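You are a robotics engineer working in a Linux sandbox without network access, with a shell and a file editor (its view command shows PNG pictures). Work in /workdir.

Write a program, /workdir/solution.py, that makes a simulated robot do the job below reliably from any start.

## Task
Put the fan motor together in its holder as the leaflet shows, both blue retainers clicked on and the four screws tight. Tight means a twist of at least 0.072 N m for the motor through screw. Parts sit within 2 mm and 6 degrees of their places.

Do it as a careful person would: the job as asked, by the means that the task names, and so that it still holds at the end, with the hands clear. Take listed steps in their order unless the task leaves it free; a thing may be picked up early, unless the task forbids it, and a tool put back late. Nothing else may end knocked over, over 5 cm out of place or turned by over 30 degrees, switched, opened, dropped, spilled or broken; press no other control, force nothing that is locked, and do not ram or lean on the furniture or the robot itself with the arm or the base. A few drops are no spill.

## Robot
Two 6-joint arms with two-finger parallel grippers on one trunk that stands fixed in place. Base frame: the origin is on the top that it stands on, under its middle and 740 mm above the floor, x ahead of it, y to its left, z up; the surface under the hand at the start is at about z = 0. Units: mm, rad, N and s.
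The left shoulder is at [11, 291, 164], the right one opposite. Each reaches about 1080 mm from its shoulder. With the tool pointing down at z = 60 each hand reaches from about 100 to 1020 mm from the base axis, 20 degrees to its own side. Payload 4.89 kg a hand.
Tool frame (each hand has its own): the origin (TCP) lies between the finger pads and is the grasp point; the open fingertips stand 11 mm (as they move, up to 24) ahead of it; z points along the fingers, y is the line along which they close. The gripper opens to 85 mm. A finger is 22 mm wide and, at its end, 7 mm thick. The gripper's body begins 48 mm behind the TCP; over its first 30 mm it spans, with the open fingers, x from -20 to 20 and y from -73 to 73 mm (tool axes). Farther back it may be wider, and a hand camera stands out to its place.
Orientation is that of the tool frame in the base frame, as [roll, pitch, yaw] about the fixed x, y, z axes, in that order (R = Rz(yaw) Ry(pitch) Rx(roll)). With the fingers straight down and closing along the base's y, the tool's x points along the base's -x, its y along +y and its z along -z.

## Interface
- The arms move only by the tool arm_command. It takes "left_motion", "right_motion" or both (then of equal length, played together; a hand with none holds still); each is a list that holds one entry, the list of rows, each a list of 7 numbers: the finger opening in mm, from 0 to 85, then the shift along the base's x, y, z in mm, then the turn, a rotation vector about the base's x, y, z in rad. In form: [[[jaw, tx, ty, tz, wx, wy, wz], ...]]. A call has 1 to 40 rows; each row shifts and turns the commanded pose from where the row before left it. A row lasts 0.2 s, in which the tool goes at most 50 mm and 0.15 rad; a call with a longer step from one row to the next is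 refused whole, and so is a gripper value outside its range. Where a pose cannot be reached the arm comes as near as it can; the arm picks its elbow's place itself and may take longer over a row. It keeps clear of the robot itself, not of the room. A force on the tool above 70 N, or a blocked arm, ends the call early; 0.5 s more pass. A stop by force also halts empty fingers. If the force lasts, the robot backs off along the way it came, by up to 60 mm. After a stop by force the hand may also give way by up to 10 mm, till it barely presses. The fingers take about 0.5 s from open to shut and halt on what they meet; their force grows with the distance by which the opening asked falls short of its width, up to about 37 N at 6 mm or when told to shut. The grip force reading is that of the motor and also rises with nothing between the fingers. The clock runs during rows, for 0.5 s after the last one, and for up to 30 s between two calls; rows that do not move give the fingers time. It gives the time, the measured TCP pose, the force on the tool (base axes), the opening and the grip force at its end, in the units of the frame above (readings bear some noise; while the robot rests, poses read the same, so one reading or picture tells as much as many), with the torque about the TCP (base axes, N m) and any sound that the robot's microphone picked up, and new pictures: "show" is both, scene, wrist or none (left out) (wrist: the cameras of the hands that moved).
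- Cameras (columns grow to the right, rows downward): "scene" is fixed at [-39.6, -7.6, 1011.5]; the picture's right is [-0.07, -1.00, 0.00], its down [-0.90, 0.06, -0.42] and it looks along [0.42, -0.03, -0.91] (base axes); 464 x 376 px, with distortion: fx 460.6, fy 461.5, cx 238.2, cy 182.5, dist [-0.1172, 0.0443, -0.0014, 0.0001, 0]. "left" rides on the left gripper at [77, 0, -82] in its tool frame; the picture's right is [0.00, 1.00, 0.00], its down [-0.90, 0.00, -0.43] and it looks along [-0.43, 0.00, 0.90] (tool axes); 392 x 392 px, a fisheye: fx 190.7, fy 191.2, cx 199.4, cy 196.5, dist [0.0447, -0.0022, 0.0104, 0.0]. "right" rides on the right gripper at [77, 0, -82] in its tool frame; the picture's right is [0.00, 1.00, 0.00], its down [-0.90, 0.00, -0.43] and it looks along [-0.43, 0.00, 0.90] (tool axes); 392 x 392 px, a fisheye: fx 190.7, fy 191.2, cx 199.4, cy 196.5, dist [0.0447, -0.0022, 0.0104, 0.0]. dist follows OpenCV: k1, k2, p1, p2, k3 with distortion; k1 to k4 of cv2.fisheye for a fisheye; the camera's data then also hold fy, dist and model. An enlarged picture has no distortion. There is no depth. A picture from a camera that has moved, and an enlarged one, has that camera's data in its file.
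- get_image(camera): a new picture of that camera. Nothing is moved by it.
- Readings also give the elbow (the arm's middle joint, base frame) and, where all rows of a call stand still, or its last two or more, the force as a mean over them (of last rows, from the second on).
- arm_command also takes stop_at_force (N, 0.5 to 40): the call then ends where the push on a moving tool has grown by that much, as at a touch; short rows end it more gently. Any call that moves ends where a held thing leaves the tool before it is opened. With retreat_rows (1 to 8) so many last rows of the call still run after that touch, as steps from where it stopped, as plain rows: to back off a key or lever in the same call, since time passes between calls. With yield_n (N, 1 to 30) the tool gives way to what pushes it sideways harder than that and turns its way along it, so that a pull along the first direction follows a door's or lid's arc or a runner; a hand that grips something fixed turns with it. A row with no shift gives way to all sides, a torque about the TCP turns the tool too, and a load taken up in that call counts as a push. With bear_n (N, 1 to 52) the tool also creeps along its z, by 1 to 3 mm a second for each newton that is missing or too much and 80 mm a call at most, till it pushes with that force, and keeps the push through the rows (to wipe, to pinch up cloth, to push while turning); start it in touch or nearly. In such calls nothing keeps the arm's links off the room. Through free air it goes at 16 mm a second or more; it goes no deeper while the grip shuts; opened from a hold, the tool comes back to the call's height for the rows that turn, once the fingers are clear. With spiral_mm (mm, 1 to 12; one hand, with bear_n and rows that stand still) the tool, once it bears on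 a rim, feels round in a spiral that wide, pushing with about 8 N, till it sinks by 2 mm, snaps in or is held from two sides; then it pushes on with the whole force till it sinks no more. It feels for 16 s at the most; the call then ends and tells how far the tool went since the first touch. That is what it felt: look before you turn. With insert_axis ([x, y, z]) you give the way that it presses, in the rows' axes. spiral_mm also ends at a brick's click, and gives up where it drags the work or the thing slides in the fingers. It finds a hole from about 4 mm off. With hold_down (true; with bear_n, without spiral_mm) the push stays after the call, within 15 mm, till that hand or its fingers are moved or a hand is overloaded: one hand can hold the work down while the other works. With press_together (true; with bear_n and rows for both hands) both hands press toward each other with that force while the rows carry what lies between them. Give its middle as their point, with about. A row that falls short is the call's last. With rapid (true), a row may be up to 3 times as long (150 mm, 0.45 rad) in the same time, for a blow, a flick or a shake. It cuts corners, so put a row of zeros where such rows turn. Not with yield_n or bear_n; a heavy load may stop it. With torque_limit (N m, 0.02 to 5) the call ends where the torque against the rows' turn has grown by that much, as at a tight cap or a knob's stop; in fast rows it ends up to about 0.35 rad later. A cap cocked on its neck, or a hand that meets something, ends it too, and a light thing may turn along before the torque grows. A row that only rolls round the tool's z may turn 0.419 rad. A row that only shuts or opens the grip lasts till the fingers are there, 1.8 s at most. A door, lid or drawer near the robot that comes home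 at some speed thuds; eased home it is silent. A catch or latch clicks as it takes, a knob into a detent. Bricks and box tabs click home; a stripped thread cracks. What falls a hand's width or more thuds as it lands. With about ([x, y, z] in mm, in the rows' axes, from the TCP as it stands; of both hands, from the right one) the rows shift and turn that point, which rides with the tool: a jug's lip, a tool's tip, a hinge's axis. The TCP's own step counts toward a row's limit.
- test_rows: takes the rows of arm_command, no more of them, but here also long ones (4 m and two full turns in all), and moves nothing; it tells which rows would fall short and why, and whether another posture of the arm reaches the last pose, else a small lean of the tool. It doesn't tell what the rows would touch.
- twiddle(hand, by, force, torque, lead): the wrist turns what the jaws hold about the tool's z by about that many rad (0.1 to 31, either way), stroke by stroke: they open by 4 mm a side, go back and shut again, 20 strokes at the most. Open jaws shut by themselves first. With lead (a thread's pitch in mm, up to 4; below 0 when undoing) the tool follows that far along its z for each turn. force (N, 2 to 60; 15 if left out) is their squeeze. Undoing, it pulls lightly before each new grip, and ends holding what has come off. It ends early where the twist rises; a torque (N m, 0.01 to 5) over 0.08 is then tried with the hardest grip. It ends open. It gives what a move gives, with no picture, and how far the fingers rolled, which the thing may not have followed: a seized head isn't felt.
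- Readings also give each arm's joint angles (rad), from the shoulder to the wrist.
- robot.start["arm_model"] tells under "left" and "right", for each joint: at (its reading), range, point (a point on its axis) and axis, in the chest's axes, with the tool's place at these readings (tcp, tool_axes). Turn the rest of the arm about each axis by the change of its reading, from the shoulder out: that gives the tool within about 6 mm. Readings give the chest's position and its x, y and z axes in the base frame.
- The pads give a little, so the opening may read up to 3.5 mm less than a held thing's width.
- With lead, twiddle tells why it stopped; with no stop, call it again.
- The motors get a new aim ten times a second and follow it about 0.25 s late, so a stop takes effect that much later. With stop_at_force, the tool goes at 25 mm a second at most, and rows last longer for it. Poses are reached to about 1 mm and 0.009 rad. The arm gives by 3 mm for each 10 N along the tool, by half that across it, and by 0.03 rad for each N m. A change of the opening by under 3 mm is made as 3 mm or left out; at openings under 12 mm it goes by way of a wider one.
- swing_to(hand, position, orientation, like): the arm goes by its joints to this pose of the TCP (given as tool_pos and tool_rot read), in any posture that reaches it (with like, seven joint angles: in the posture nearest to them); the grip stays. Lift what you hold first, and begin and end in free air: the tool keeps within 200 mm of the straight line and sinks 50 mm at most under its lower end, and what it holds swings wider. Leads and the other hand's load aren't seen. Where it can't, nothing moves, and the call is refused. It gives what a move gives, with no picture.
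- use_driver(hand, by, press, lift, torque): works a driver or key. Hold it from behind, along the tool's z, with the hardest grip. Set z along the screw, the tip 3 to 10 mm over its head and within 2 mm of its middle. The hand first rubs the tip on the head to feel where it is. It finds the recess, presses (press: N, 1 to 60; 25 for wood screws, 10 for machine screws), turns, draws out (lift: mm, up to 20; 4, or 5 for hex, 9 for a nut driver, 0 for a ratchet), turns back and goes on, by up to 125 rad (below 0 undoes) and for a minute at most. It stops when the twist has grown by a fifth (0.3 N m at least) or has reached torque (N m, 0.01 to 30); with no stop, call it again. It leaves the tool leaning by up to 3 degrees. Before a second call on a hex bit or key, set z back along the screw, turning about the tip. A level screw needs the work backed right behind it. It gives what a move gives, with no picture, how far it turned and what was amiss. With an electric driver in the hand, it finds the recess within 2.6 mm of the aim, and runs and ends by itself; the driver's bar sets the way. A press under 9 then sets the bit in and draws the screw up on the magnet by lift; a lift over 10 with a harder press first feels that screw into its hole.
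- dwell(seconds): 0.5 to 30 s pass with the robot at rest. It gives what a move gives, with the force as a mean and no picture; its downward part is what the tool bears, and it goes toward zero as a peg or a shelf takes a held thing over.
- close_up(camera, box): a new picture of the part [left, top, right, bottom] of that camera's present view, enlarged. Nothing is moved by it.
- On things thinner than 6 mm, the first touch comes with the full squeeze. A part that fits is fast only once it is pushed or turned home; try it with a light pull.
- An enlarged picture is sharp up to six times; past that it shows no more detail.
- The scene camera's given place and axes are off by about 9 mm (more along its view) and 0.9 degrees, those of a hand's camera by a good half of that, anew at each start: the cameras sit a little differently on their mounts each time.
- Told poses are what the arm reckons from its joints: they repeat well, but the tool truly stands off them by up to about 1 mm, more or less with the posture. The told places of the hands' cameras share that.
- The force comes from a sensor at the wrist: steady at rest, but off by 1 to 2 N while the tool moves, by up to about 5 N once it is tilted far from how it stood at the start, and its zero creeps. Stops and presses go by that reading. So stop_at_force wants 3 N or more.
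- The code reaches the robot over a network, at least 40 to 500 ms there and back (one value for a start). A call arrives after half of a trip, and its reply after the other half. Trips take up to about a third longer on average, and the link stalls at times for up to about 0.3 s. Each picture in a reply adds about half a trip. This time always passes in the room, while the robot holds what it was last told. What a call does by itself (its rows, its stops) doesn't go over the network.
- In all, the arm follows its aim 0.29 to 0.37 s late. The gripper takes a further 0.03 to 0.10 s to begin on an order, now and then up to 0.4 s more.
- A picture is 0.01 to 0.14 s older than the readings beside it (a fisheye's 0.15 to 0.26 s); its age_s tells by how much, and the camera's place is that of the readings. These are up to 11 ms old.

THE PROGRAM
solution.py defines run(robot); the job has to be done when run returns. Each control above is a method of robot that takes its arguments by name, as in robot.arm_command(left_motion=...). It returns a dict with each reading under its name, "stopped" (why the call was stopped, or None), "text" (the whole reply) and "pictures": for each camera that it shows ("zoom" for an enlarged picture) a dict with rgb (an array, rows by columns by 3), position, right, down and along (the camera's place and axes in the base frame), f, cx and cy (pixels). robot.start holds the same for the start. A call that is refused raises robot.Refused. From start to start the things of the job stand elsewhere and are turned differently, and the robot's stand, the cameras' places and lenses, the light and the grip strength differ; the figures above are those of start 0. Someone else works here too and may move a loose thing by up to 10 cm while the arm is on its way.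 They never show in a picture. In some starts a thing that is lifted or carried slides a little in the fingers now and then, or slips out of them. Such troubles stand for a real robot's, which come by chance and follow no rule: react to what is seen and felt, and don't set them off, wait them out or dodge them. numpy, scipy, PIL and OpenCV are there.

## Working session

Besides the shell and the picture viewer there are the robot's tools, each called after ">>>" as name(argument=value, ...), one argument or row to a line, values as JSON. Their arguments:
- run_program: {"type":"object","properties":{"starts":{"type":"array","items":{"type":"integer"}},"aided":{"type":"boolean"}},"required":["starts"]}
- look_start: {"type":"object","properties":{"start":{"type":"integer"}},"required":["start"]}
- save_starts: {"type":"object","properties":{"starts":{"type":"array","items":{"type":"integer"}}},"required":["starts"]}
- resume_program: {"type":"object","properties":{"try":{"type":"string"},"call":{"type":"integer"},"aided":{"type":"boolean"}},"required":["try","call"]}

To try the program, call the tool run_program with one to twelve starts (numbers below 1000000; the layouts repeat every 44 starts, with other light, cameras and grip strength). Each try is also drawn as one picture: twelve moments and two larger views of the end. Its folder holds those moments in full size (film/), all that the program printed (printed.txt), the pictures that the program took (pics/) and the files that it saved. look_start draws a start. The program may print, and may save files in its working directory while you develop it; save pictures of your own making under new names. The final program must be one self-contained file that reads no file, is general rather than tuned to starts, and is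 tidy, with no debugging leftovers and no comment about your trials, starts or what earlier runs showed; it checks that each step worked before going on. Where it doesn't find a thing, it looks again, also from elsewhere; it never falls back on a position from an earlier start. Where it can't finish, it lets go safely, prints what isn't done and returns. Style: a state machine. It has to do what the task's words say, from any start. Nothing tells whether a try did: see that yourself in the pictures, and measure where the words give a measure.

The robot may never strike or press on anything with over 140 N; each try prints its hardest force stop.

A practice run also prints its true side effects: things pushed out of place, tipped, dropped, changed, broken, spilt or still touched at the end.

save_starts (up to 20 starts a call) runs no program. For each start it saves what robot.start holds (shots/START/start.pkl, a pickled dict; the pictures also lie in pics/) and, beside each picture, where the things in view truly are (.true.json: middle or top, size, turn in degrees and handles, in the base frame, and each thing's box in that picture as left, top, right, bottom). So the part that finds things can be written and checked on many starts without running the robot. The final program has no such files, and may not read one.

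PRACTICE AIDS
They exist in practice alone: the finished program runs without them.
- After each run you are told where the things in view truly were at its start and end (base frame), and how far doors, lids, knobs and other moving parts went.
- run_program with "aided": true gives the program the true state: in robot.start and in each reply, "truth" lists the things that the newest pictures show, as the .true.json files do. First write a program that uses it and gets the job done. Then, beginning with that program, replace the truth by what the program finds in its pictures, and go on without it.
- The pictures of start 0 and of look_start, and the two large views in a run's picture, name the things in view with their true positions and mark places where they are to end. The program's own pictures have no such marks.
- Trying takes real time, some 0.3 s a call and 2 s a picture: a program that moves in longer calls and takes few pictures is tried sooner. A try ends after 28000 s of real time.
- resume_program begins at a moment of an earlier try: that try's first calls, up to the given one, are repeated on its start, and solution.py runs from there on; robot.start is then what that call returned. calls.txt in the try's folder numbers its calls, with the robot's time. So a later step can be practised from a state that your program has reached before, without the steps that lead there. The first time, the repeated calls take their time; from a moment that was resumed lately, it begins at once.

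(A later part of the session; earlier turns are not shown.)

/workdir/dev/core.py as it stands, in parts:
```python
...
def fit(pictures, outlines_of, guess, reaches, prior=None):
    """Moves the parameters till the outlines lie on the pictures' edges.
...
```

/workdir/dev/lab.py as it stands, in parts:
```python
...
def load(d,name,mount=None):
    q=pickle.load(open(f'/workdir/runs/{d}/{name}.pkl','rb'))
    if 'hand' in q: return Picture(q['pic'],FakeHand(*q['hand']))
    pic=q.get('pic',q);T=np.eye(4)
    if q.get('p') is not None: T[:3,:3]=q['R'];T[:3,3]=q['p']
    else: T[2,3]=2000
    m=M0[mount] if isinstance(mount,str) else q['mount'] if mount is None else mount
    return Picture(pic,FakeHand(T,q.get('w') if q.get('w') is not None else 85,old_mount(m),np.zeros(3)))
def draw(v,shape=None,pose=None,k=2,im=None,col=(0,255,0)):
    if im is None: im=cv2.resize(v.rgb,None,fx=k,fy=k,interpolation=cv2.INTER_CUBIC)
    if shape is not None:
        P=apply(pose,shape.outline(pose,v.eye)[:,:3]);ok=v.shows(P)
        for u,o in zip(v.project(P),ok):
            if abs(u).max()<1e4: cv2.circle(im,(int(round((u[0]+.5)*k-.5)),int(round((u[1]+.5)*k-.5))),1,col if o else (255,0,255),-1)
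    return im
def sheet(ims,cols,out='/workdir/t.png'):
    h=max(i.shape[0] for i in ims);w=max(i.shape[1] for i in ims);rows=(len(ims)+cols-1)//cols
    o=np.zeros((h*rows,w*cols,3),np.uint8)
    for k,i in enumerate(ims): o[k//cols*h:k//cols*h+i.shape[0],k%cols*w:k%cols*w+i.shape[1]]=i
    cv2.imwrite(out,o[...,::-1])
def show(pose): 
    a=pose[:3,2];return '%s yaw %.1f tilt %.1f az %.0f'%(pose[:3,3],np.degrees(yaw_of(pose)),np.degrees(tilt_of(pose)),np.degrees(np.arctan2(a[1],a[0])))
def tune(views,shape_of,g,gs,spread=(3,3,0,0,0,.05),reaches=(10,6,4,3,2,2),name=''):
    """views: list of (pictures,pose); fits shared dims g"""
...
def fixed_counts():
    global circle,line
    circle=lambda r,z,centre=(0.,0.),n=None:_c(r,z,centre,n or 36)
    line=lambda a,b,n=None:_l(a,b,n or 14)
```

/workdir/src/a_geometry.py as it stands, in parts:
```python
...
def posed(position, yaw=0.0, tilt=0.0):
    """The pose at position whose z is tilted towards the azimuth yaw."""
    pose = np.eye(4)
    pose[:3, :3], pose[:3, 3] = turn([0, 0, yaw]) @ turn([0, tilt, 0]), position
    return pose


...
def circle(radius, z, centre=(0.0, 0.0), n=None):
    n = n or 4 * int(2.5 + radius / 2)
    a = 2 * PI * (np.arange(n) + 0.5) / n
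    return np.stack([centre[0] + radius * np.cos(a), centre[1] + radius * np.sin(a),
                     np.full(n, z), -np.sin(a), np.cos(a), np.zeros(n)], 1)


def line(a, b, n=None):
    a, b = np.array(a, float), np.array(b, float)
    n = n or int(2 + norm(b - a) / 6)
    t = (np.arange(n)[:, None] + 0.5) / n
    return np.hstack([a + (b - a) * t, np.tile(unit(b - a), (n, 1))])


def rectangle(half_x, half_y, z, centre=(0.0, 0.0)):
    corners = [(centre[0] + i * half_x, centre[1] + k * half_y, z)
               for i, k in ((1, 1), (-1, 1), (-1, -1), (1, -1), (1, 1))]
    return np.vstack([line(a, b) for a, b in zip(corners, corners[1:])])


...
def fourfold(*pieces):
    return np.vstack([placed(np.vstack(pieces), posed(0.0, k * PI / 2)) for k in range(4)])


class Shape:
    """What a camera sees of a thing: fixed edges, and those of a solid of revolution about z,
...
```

View /workdir/t.png

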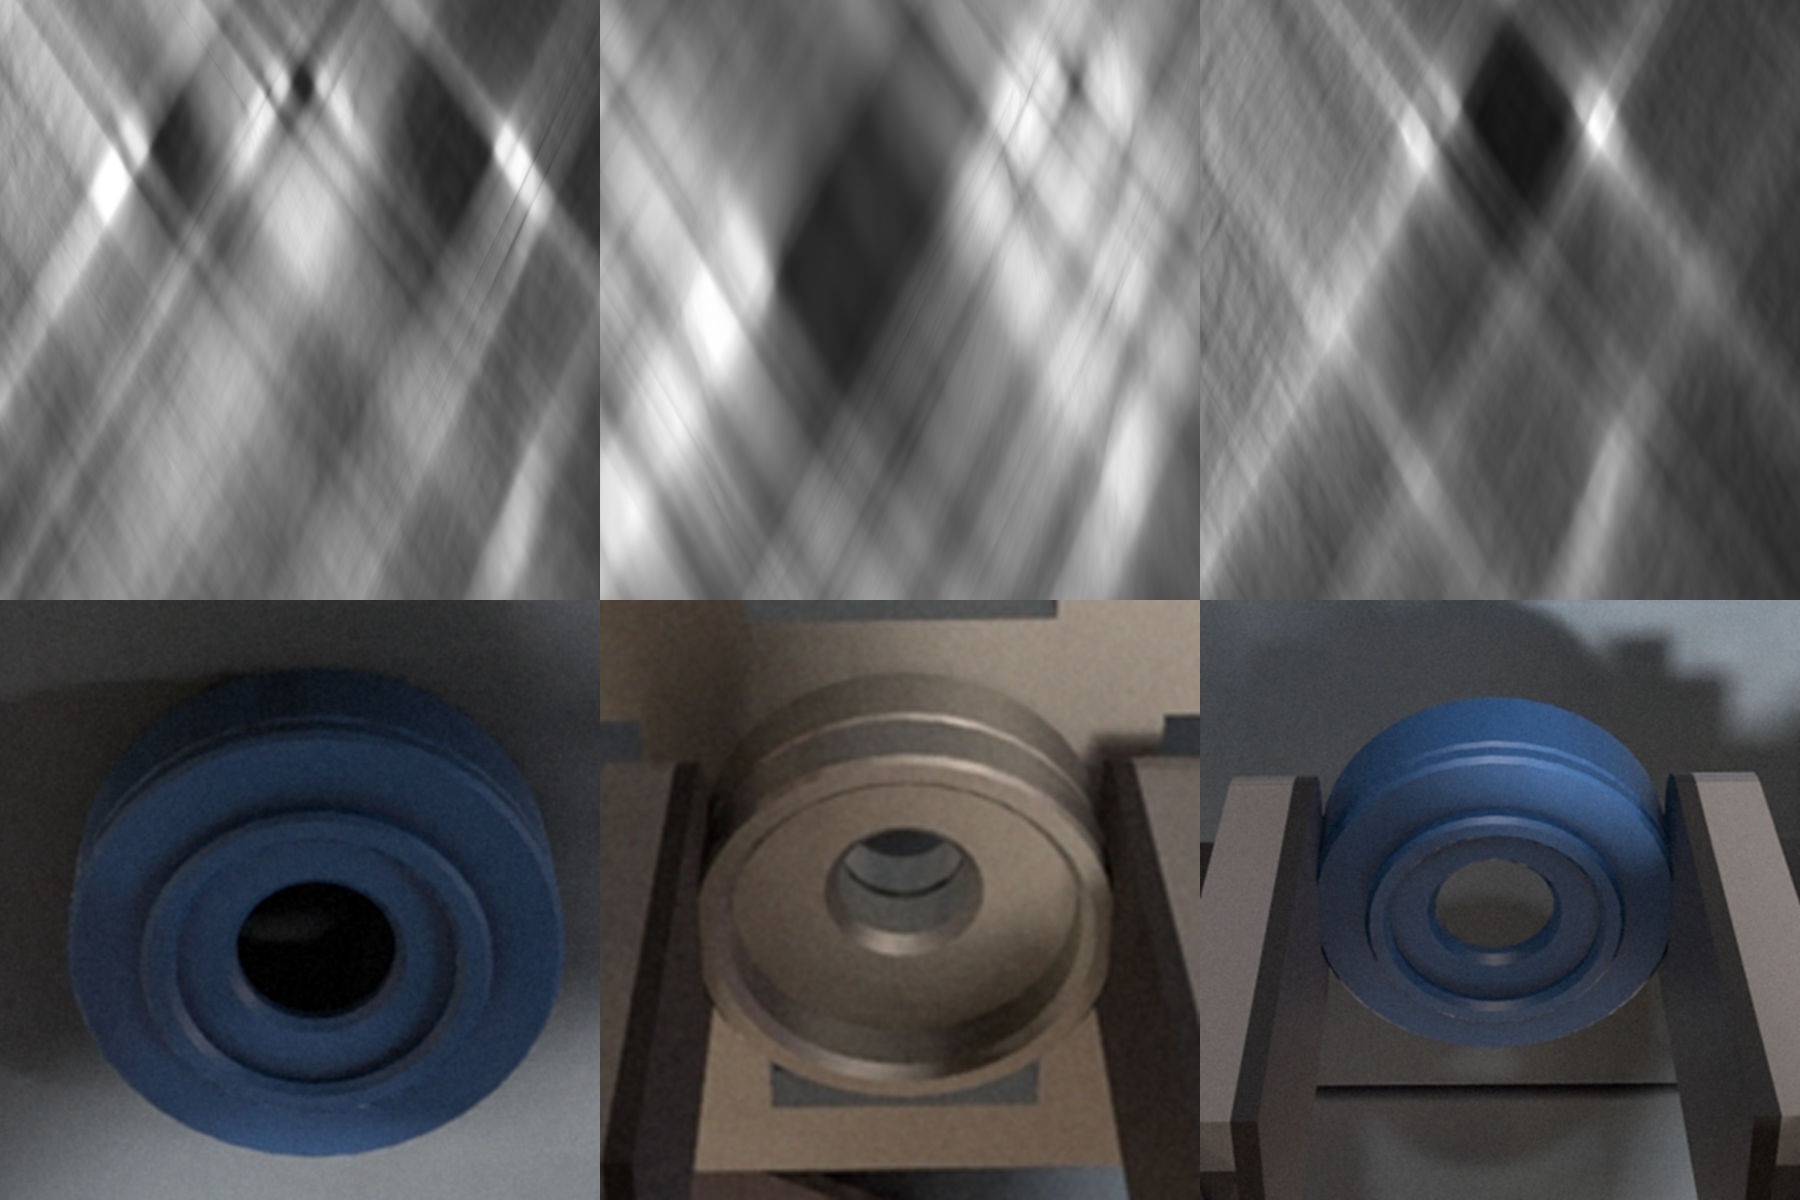

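```bash
cd /workdir/dev && cat > g3.py <<'E'
exec(open('/workdir/dev/lab.py').read());fixed_counts()
ims=[]
def go(name,views,f,g,gs=1,**kw):
    g,P=tune(views,f,g,gs,name=name,**kw)
    for (ps,_),p in zip(views,P):
        for v in ps[:2]: ims.append(draw(v,f(*g),p,1.2))
    return g,P
L=lambda n:load('007_start0',n)
def blk(a,b,h,s1,s2,r): return Shape(rectangle(a,b,h),*[circle(r,56,(0,y)) for y in (-s2,-s1,s1,s2)],skin=1)
go('block',[([L('scr0'),L('scr1')],posed([410,-235,0]))],blk,(15,62,32,15,45,4.2),1.5)
def box(a,b,h): return Shape(rectangle(a,b,h),skin=1)
go('stick',[([L('stick1'),L('stick0')],posed([270,-318,0]))],box,(46,6,10),2,reaches=(25,15,8,4,2),spread=(10,10,0,0,0,0.001))
def st(a,b,h,r): return Shape(rectangle(a,b,h),circle(r,h),skin=1)
go('rstand',[([L('rot1'),L('rot2')],posed([405,218,0]))],st,(27.5,27.5,40,4.5),2,spread=(5,5,0,0,0,0.001))
D=lambda n:load('016_start0',n)
go('dstand',[([D('d_stand'),D('d_up'),load('019_start0','d_back'),L('drv1'),L('drv2')],posed([420,-385,0]))],st,(35,50,60,5),5,reaches=(25,15,8,4,2),spread=(5,5,0,0,0,0.001))
def cross(z,a,b):
    return Shape(fourfold(line([b,b,z],[a,b,z]),line([b,-b,z],[a,-b,z]),line([a,-b,z],[a,b,z])),skin=1)
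go('cross',[([L('drv3'),L('drv4'),D('d_before')],posed([419,-385,0]))],cross,(226,5.5,1),(2,1,.5),reaches=(10,6,4,2),spread=(5,5,0,0,0,0.05))
sheet(ims,5)
E
python3 g3.py; cat ../runs/016_start0/log.txt | tail -22 | cut -c1-330
```

```text
block | [15.13 62.14 31.82 14.77 44.64  3.32] | [ 410.52 -235.23    0.  ] yaw 0.2 tilt 0.0 az -29
stick | [46.06  0.01  7.8 ] | [ 271.43 -315.94   -0.  ] yaw -0.0 tilt 0.0 az 179
rstand | [28.02 28.07 40.06  4.32] | [405.28 218.43  -0.  ] yaw 0.0 tilt 0.0 az 146
dstand | [35.11 52.64 69.06  5.39] | [ 420.26 -385.55    0.  ] yaw -0.0 tilt 0.0 az 82
cross | [226.1    5.02   1.12] | [ 418.4  -385.17    0.  ] yaw 0.1 tilt 0.0 az -149
in r t 490.8 p [295.9 -49.4 125. ] aim [295.9 -49.4 125. ] F [0.5 0.6 1. ] w 8.7 gf 36.8 TOUCH
[([296.0, -49.0, 83.0], 45.0, 0, [57.0, 109.0]), ([410.0, -220.0, 30.0], -90.0, 0, [4.0, 56.0]), ([410.0, -250.0, 30.0], -90.0, 0, [4.0, 56.0]), ([410.0, -280.0, 30.0], -90.0, 0, [4.0, 56.0]), ([419.0, -385.0, 159.0], -90.0, 0, [92.0, 226.0]), ([420.0, -385.0, 55.0], None, None, None, ('moves', 'turns'), ('axis', [-0.01, 0.0, 1.
shut r t 509.3 p [ 410.2 -221.    72.7] aim [ 410.  -220.    72.4] F [ 0.4 -0.3  0.4] w 8.7 gf 36.5 
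up r t 511.5 p [ 410.2 -220.7  119.7] aim [ 410. -220.  120.] F [-0.2 -0.1 -0.4] w 8.7 gf 36.6 
over r t 521.0 p [345.7  -2.7 176.4] aim [344.76  -0.68 176.4 ] F [ 0.4 -0.4  0.2] w 8.7 gf 36.7 
enter r t 524.5 p [346.   -2.4 168.6] aim [346.   -2.4 168.6] F [ 0.6 -0.1  0.4] w 8.7 gf 37.0 TOUCH
in r t 526.0 p [346.   -2.3 168.6] aim [346.   -2.3 168.6] F [0.6 0.  0.9] w 8.7 gf 36.8 TOUCH
[([296.0, -49.0, 83.0], 45.0, 0, [57.0, 109.0]), ([393.0, 71.0, 3.0], -8.0, 87, [-4.0, 11.0]), ([410.0, -250.0, 30.0], -90.0, 0, [4.0, 56.0]), ([410.0, -280.0, 30.0], -90.0, 0, [4.0, 56.0]), ([419.0, -385.0, 159.0], -90.0, 0, [92.0, 226.0]), ([420.0, -385.0, 55.0], None, None, None, ('moves', 'turns'), ('axis', [-0.01, 0.0, 1.0]
shut r t 544.0 p [ 409.1 -249.7   72.9] aim [ 410.  -250.    72.4] F [0.3 0.  0.9] w 8.7 gf 37.2 
up r t 546.4 p [ 408.7 -249.8  120.4] aim [ 410. -250.  120.] F [ 0.3  0.1 -0.1] w 8.7 gf 37.1 
over r t 553.7 p [294.6  -0.3 176.3] aim [295.76  -0.68 176.4 ] F [0.6 0.  0.2] w 8.7 gf 36.6 
enter r t 557.1 p [294.9  -0.3 168.8] aim [294.9  -0.3 168.8] F [0.5 0.3 0.9] w 8.7 gf 36.8 TOUCH
in r t 558.6 p [294.9  -0.3 168.8] aim [294.9  -0.3 168.8] F [0.5 0.1 0.9] w 8.7 gf 36.3 TOUCH
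[([296.0, -49.0, 83.0], 45.0, 0, [57.0, 109.0]), ([393.0, 71.0, 3.0], -8.0, 87, [-4.0, 11.0]), ([296.0, 0.0, 83.0], 2.0, 0, [57.0, 109.0]), ([410.0, -280.0, 30.0], -90.0, 0, [4.0, 56.0]), ([419.0, -385.0, 159.0], -90.0, 0, [92.0, 226.0]), ([420.0, -385.0, 55.0], None, None, None, ('moves', 'turns'), ('axis', [-0.01, 0.0, 1.0]), 
[([419.0, -385.0, 159.0], -90.0, 0, [92.0, 226.0]), ([420.0, -385.0, 55.0], None, None, None, ('moves', 'turns'), ('axis', [-0.01, 0.0, 1.0]), ('pivot', [420.0, -385.0, 6.0]), ('now', -0.0), ('shut_open', [0.0, 360.0]))] [([414.0, -385.0, 108.0], None, None, None, ('moves', 'slides'), ('axis', [-1.0, 0.0, -0.01]), ('now', 5.0), 
down r t 575.3 p [ 419.3 -384.6  206.4] aim [ 419. -385.  206.] F [-0.1 -0.1  0.5] w 60.5 gf 0.2 
shut r t 577.7 p [ 419.5 -384.6  206.7] aim [ 419. -385.  206.] F [-0.1 -0.3  2.8] w 42.1 gf 37.4 
up r t 581.5 p [ 418.8 -385.2  300.2] aim [ 419. -385.  300.] F [ 0.2 -0.4 -3.2] w 42.1 gf 36.7 
there r t 588.0 p [ 350.1 -130.1  380.2] aim [ 350. -130.  380.] F [ 0.  -0.2 -3.1] w 42.1 gf 36.8 
[([350.0, -130.0, 332.0], -90.0, 0, [265.0, 399.0]), ([350.0, -130.0, 228.0], None, None, None, ('moves', 'turns'), ('axis', [0.0, 0.0, 1.0]), ('pivot', [350.0, -130.0, 179.0]), ('now', -0.0), ('shut_open', [0.0, 360.0]))]
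view l t 594.4 p [349.9 148.9 298.9] aim [350. 150. 300.] F [-0.9 -0.3  0. ] w 23.7 gf 0.1 
[([350.0, -131.0, 332.0], -90.0, 0, [265.0, 399.0]), ([350.0, -130.0, 228.0], None, None, None, ('moves', 'turns'), ('axis', [0.0, 0.0, 1.0]), ('pivot', [350.0, -130.0, 179.0]), ('now', -0.0), ('shut_open', [0.0, 360.0]))]
```

View /workdir/t.png

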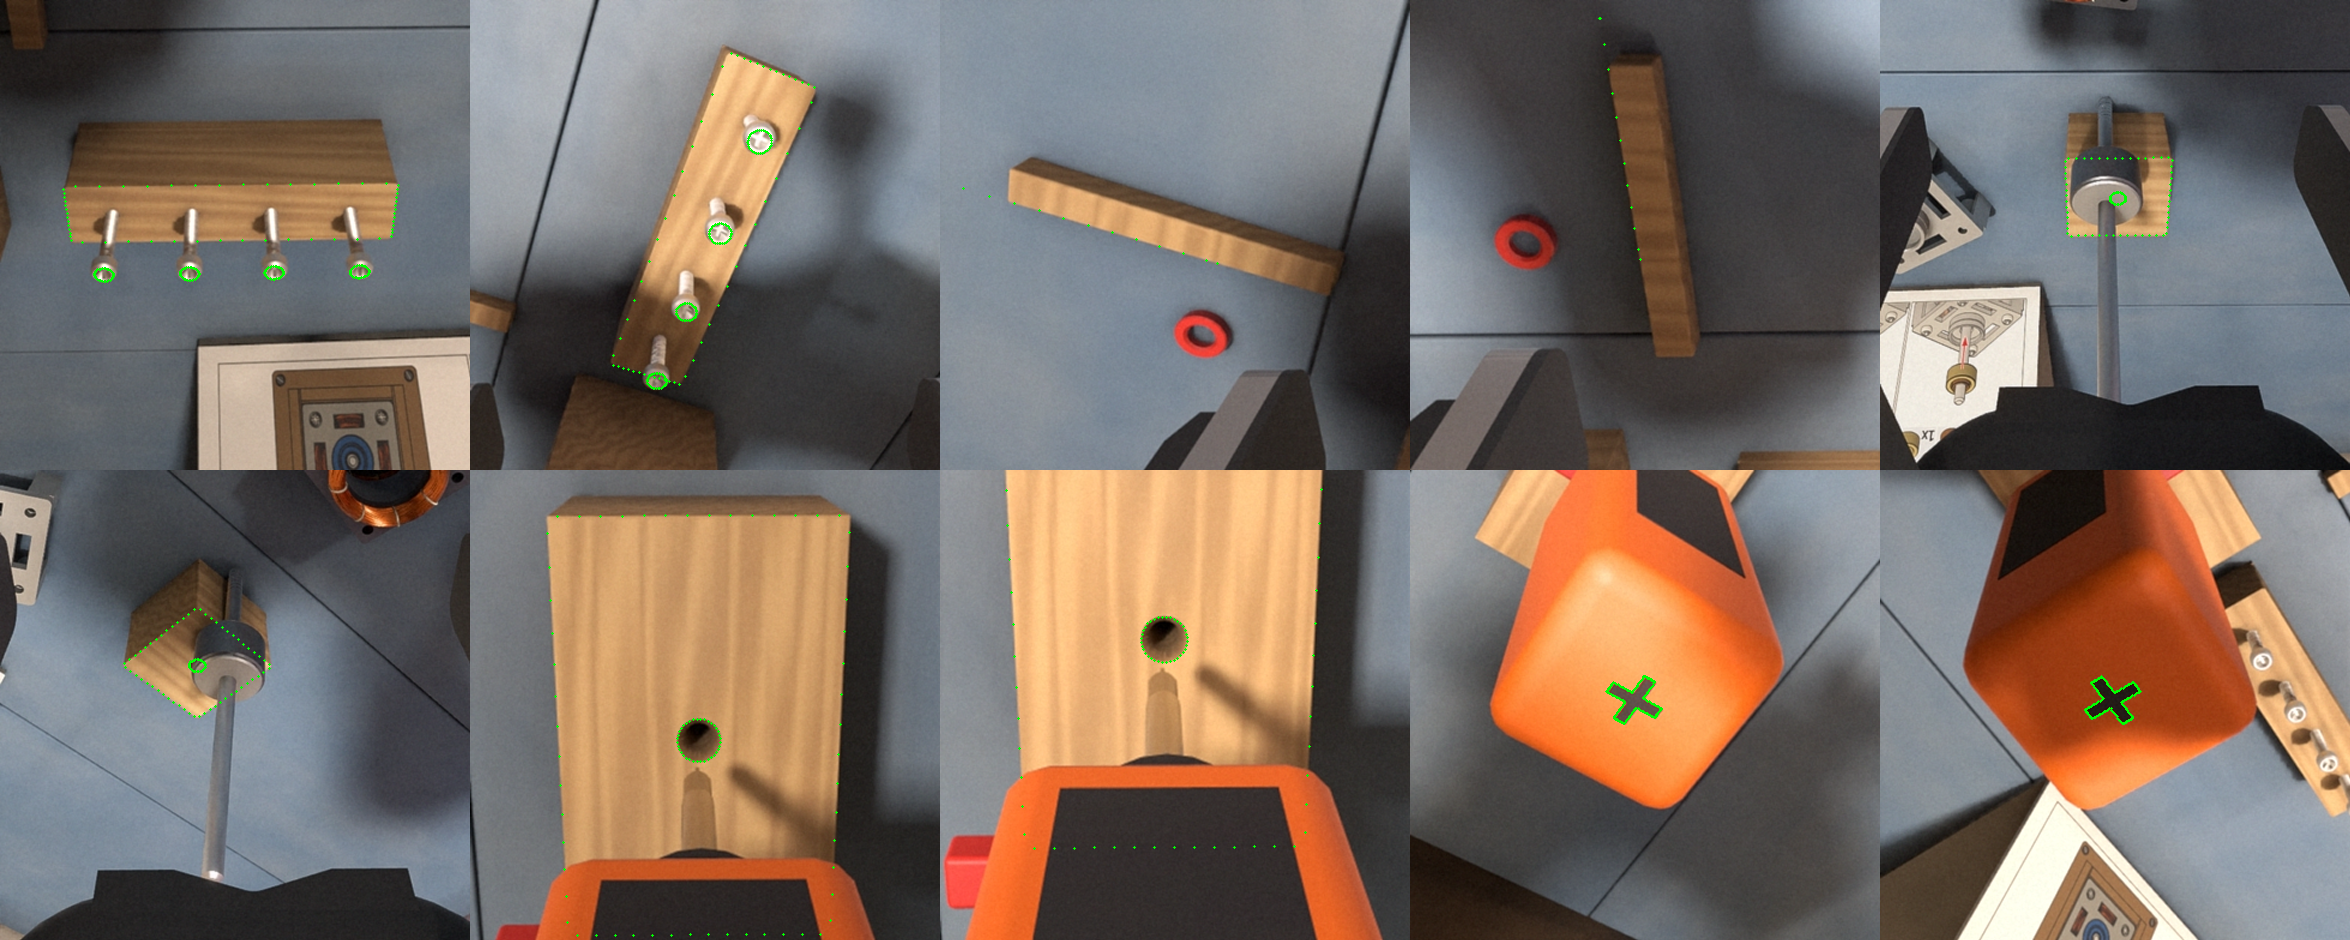

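```bash
cd /workdir/dev && cat > g4.py <<'E'
exec(open('/workdir/dev/lab.py').read());fixed_counts()
ims=[]
def go(name,views,f,g,gs=1,**kw):
    g,P=tune(views,f,g,gs,name=name,**kw)
    for (ps,_),p in zip(views,P):
        for v in ps[:2]: ims.append(draw(v,f(*g),p,1.2))
    return g,P
L=lambda n:load('007_start0',n);D=lambda n:load('016_start0',n)
def box(a,b,h): return Shape(rectangle(a,b,h),skin=1)
go('stick',[([L('stick1'),L('stick0')],posed([290,-310,0]))],box,(45,5,10),2,reaches=(15,8,4,2),spread=(5,5,0,0,0,0.001))
def screw(r,zb,zt,rt): return Shape(profile=[(0,0),(1.5,0),(2.05,.6),(2.05,zb),(r,zb),(r,zt),(rt,52),(0,52)])
go('screw',[([D('s%d_table'%k)],posed([410,-190-30*k,4])) for k in range(2)]+[([D('s0_set')],posed([295.7,-49.7,57]))],screw,(4.4,48,50.5,3.3),.5,reaches=(8,5,3,2),spread=(1,1,0,0,0,0))
ims.append(draw(D('s0_table'),k=1.2));ims.append(draw(load('018_start0','u0_after'),k=1.2));ims.append(draw(load('019_start0','lying'),k=1.2))
def rotor(a,b,c,d,r): return Shape(profile=[(0,0),(2.7,0),(4,1.5),(4,a),(17,a),(17,b),(r,c),(4,c),(4,d),(2.7,156),(0,156)])
ps=[load('013_start0',n) for n in ('r_core','r_tip','r_top')];P=ps[0].tool[:3,3]
P0,q=fit(ps,rotor(53,71,73.3,154.5,15.8),posed(P+[.7,-1.1,-135.5]),(2,2,2,.02,.02,0));print(show(P0),q)
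go('rotor',[(ps,P0)],rotor,(53,71,73.3,154.5,15.8),1,reaches=(8,5,3,2),spread=(.3,.3,.3,.001,.001,0))
ims.append(draw(ps[2],rotor(53,71,73.3,154.5,15.8),P0,1.2))
for n in ('top1','top2'): ims.append(draw(load('014_start0',n),k=1.2))
for n in ('d_side2','d_side4','d_side3'): ims.append(draw(D(n),k=1.2))
sheet(ims,5)
def hit(p,uv,z):
    r=p.camera[:3,:3]@np.r_[(np.array(uv)-p.centre)/p.f,1];return p.eye+r*(z-p.eye[2])/r[2]
E
python3 g4.py
```

```text
stick | [44.42  5.46  7.68] | [ 292.38 -310.54   -0.  ] yaw -0.0 tilt 0.0 az 180
screw | [ 4.55 48.67 50.13  3.25] | [ 410.16 -189.67    4.  ] yaw 0.0 tilt 0.0 az 50 | [ 410.39 -219.79    4.  ] yaw -0.0 tilt 0.0 az 3 | [295.51 -50.17  57.  ] yaw 0.0 tilt 0.0 az -91
[377.34 209.27 119.6 ] yaw 0.0 tilt 0.4 az 113 0.5216639041900635
rotor | [ 53.11  71.69  73.22 154.64  15.78] | [377.42 209.28 119.48] yaw 0.0 tilt 0.4 az 113
```

View /workdir/t.png

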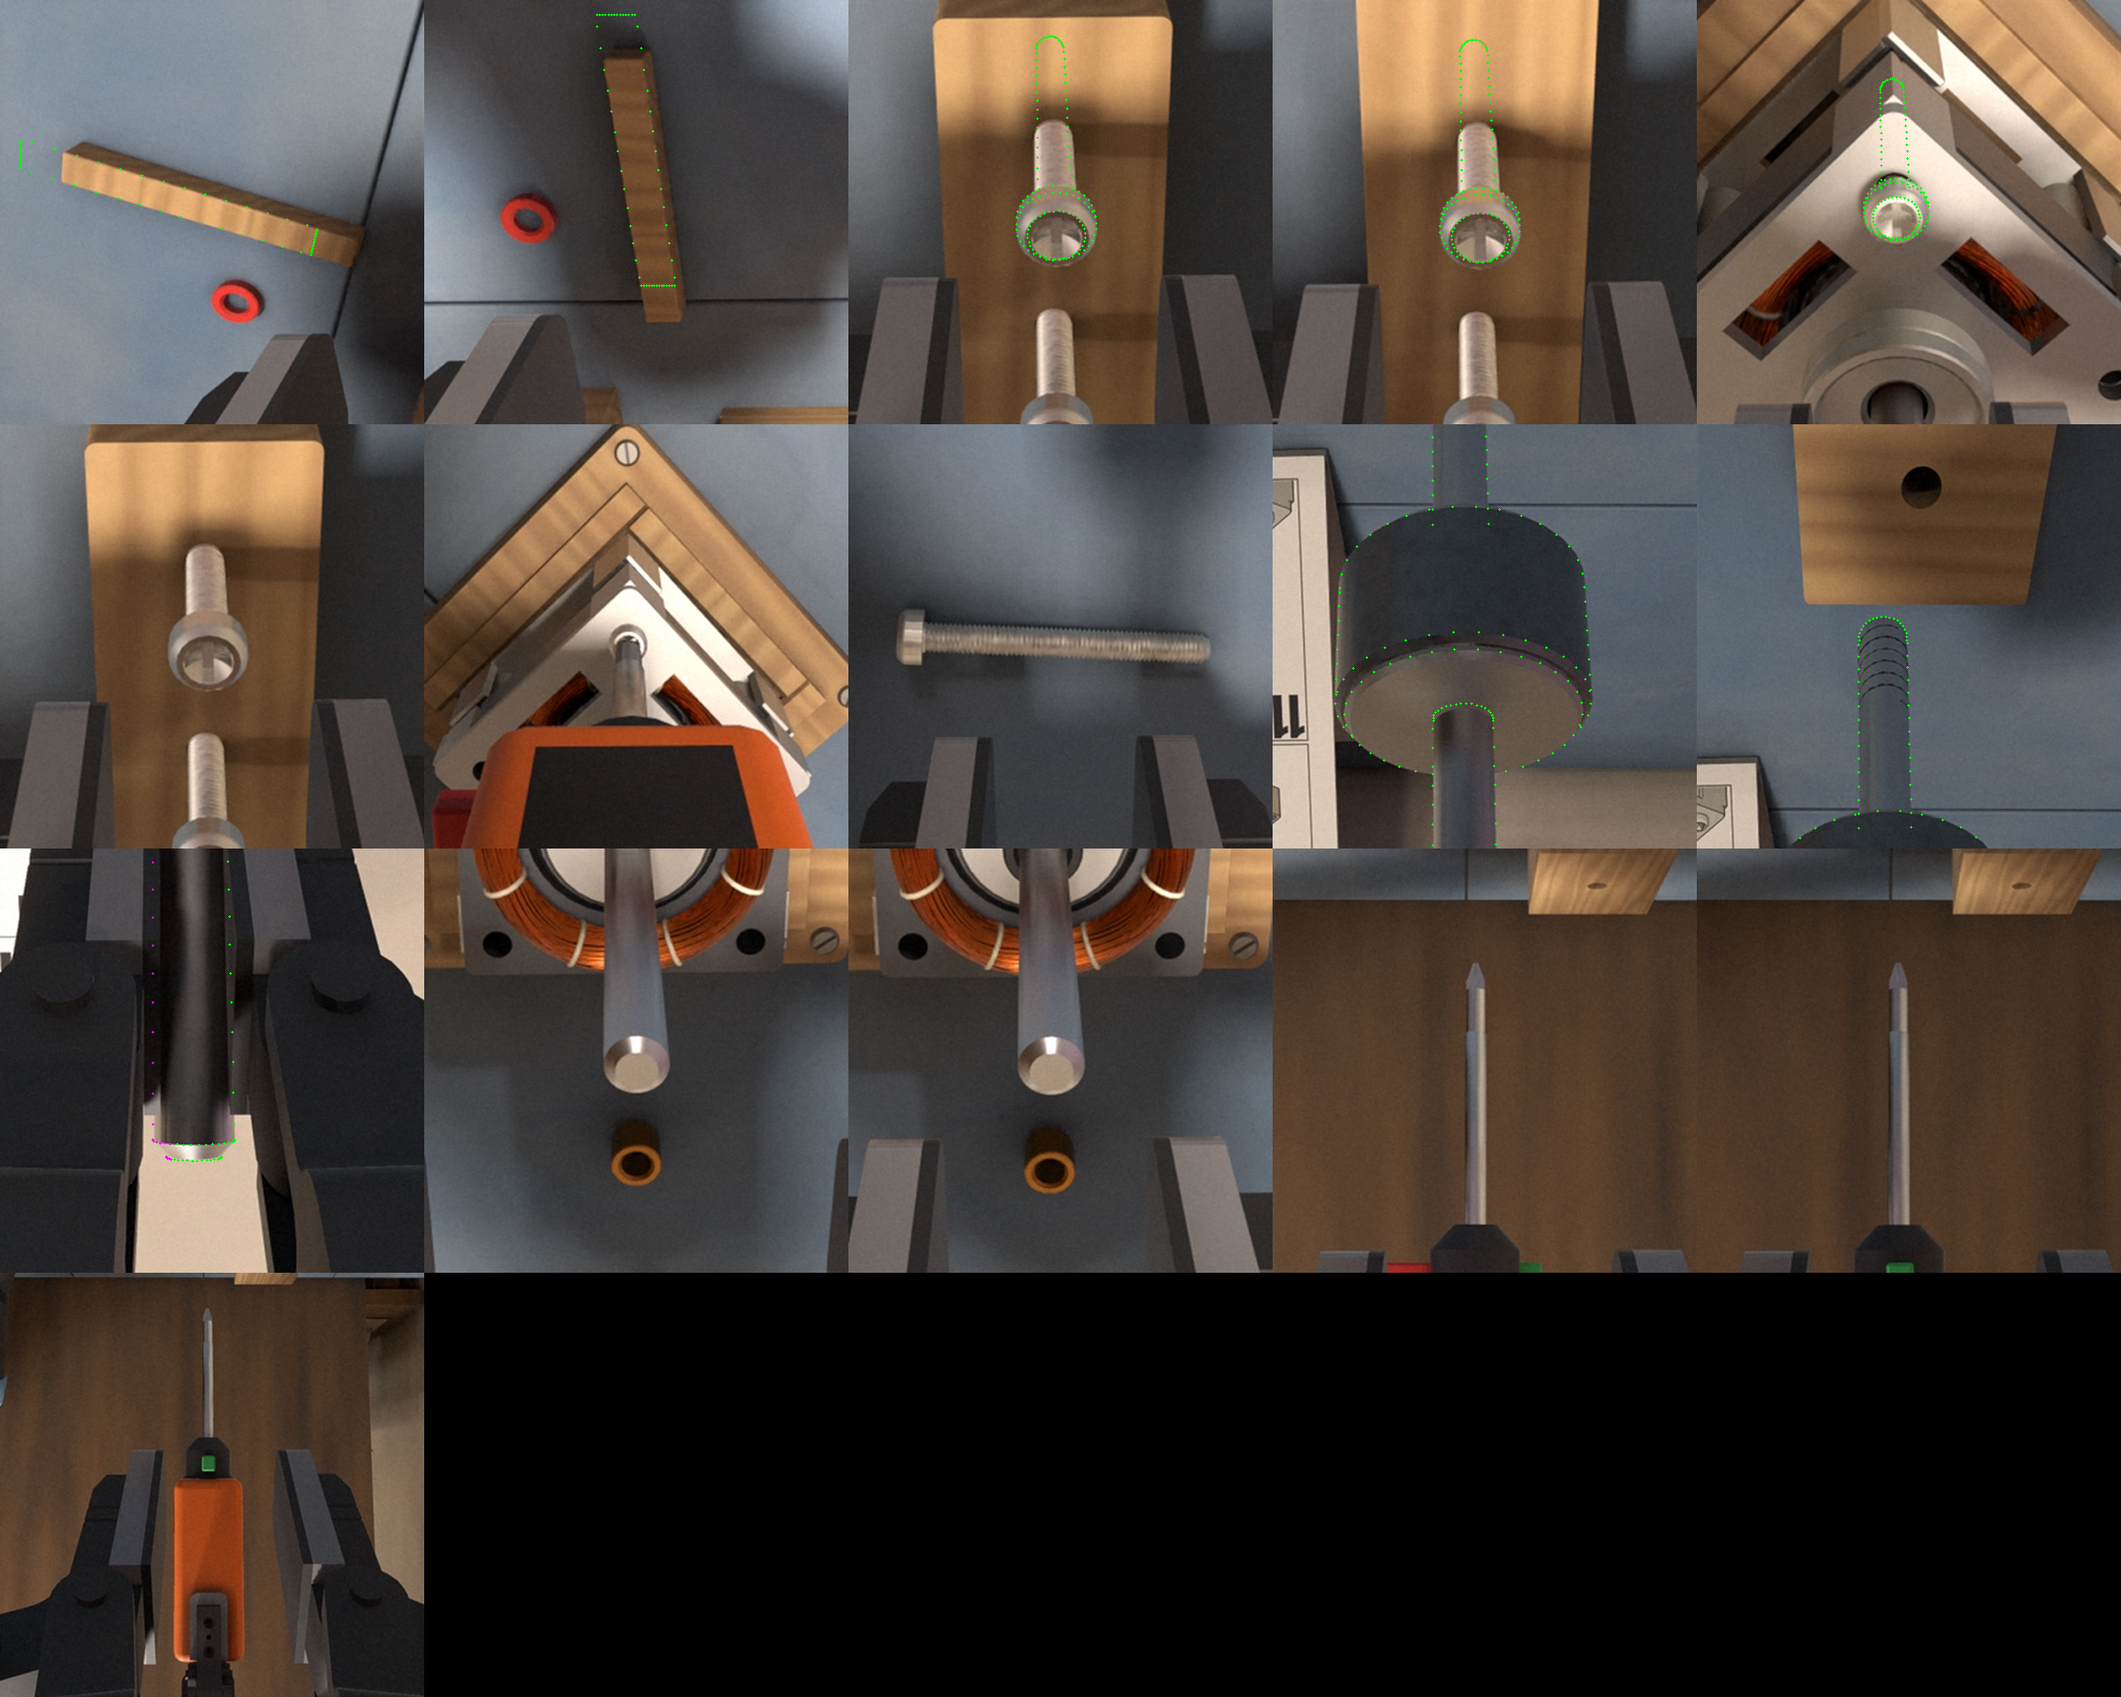

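```bash
cd /workdir/dev && cat > g5.py <<'E'
exec(open('/workdir/dev/lab.py').read());fixed_counts()
ims=[]
def go(name,views,f,g,gs=1,n=2,**kw):
    g,P=tune(views,f,g,gs,name=name,**kw)
    for (ps,_),p in zip(views,P):
        for v in ps[:n]: ims.append(draw(v,f(*g),p,1.3))
    return g,P
L=lambda n:load('007_start0',n);D=lambda n:load('016_start0',n)
def box(a,b,h): return Shape(rectangle(a,b,h),skin=1)
go('stick',[([L('stick1'),L('stick0')],posed([305,-310,0]))],box,(45,5,10),2,reaches=(15,8,4,2),spread=(5,5,0,0,0,0.001),n=1)
def leaf(w,dx,h,z0): return Shape(line([0,-w,z0],[0,w,z0]),line([0,w,z0],[dx,w,h]),line([0,-w,z0],[dx,-w,h]),line([dx,-w,h],[dx,w,h]),skin=1)
go('leaf',[([L('leaf0'),L('leaf1'),L('scr0'),L('rot1'),D('d_side3'),load('013_start0','r_all')],posed([530,-45,0]))],leaf,(215,188,266,2),(8,8,8,3),reaches=(10,8,4,2),spread=(10,10,0,0,0,0.001),n=6)
def drv(w,z0,z1,y): return Shape(line([-w,y,z0],[w,y,z0]),line([-w,y,z1],[w,y,z1]),line([-w,y,z0],[-w,y,z1]),line([w,y,z0],[w,y,z1]),skin=1)
ps=[D('d_before'),D('d_shut'),L('drv3'),L('drv4')]
go('patch',[(ps,posed([418.4,-385.2,6]))],drv,(14,97,175,21.2),(2,8,8,.2),reaches=(15,8,4,2),spread=(.3,.3,0,0,0,0.001),n=2)
def bit(r,z): return Shape(profile=[(0,0),(.5,0),(r,z),(r,19),(3.1,19),(3.1,72),(5,72),(10,80),(10,86),(0,86)])
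go('bit',[([D('d_side2')],posed([350.2,-130.3,179]))],bit,(2.7,7),1,reaches=(15,8,4,2),spread=(2,2,2,.01,.01,0))
ims.append(draw(D('d_tip'),bit(2.7,7),posed([350.2,-130.3,179.5]),1.3))
ims.append(draw(D('d_tip'),drv(14,97,175,21.2),posed([350.2,-130.3,179.5]),1.3))
sheet(ims,4)
E
python3 g5.py
```

```text
stick | [44.92  5.49  8.52] | [ 305.29 -310.14    0.  ] yaw 0.0 tilt 0.0 az 180Traceback (most recent call last):
  File "/workdir/dev/g5.py", line 12, in <module>
    go('leaf',[([L('leaf0'),L('leaf1'),L('scr0'),L('rot1'),D('d_side3'),load('013_start0','r_all')],posed([530,-45,0]))],leaf,(215,188,266,2),(8,8,8,3),reaches=(10,8,4,2),spread=(10,10,0,0,0,0.001),n=6)
    ~~^^^^^^^^^^^^^^^^^^^^^^^^^^^^^^^^^^^^^^^^^^^^^^^^^^^^^^^^^^^^^^^^^^^^^^^^^^^^^^^^^^^^^^^^^^^^^^^^^^^^^^^^^^^^^^^^^^^^^^^^^^^^^^^^^^^^^^^^^^^^^^^^^^^^^^^^^^^^^^^^^^^^^^^^^^^^^^^^^^^^^^^^^^^^^^^^^^^^
  File "/workdir/dev/g5.py", line 4, in go
    g,P=tune(views,f,g,gs,name=name,**kw)
        ~~~~^^^^^^^^^^^^^^^^^^^^^^^^^^^^^
  File "<string>", line 44, in tune
  File "/workdir/src/b_vision.py", line 55, in edges
    profile = sum(self.sample(across + along[:, None] * side) for side in (-1.5, 0, 1.5)) / 3
              ~~~^^^^^^^^^^^^^^^^^^^^^^^^^^^^^^^^^^^^^^^^^^^^^^^^^^^^^^^^^^^^^^^^^^^^^^^^
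  File "/workdir/src/b_vision.py", line 55, in <genexpr>
    profile = sum(self.sample(across + along[:, None] * side) for side in (-1.5, 0, 1.5)) / 3
                  ~~~~~~~~~~~^^^^^^^^^^^^^^^^^^^^^^^^^^^^^^^^
  File "/workdir/src/b_vision.py", line 45, in sample
    return cv2.remap(self.smooth, q[..., 0], q[..., 1], cv2.INTER_LINEAR,
           ~~~~~~~~~^^^^^^^^^^^^^^^^^^^^^^^^^^^^^^^^^^^^^^^^^^^^^^^^^^^^^
                     borderMode=cv2.BORDER_REPLICATE)
                     ^^^^^^^^^^^^^^^^^^^^^^^^^^^^^^^^
cv2.error: OpenCV(4.12.0) /io/opencv/modules/imgproc/src/imgwarp.cpp:1703: error: (-215:Assertion failed) !_map1.empty() in function 'remap'
```

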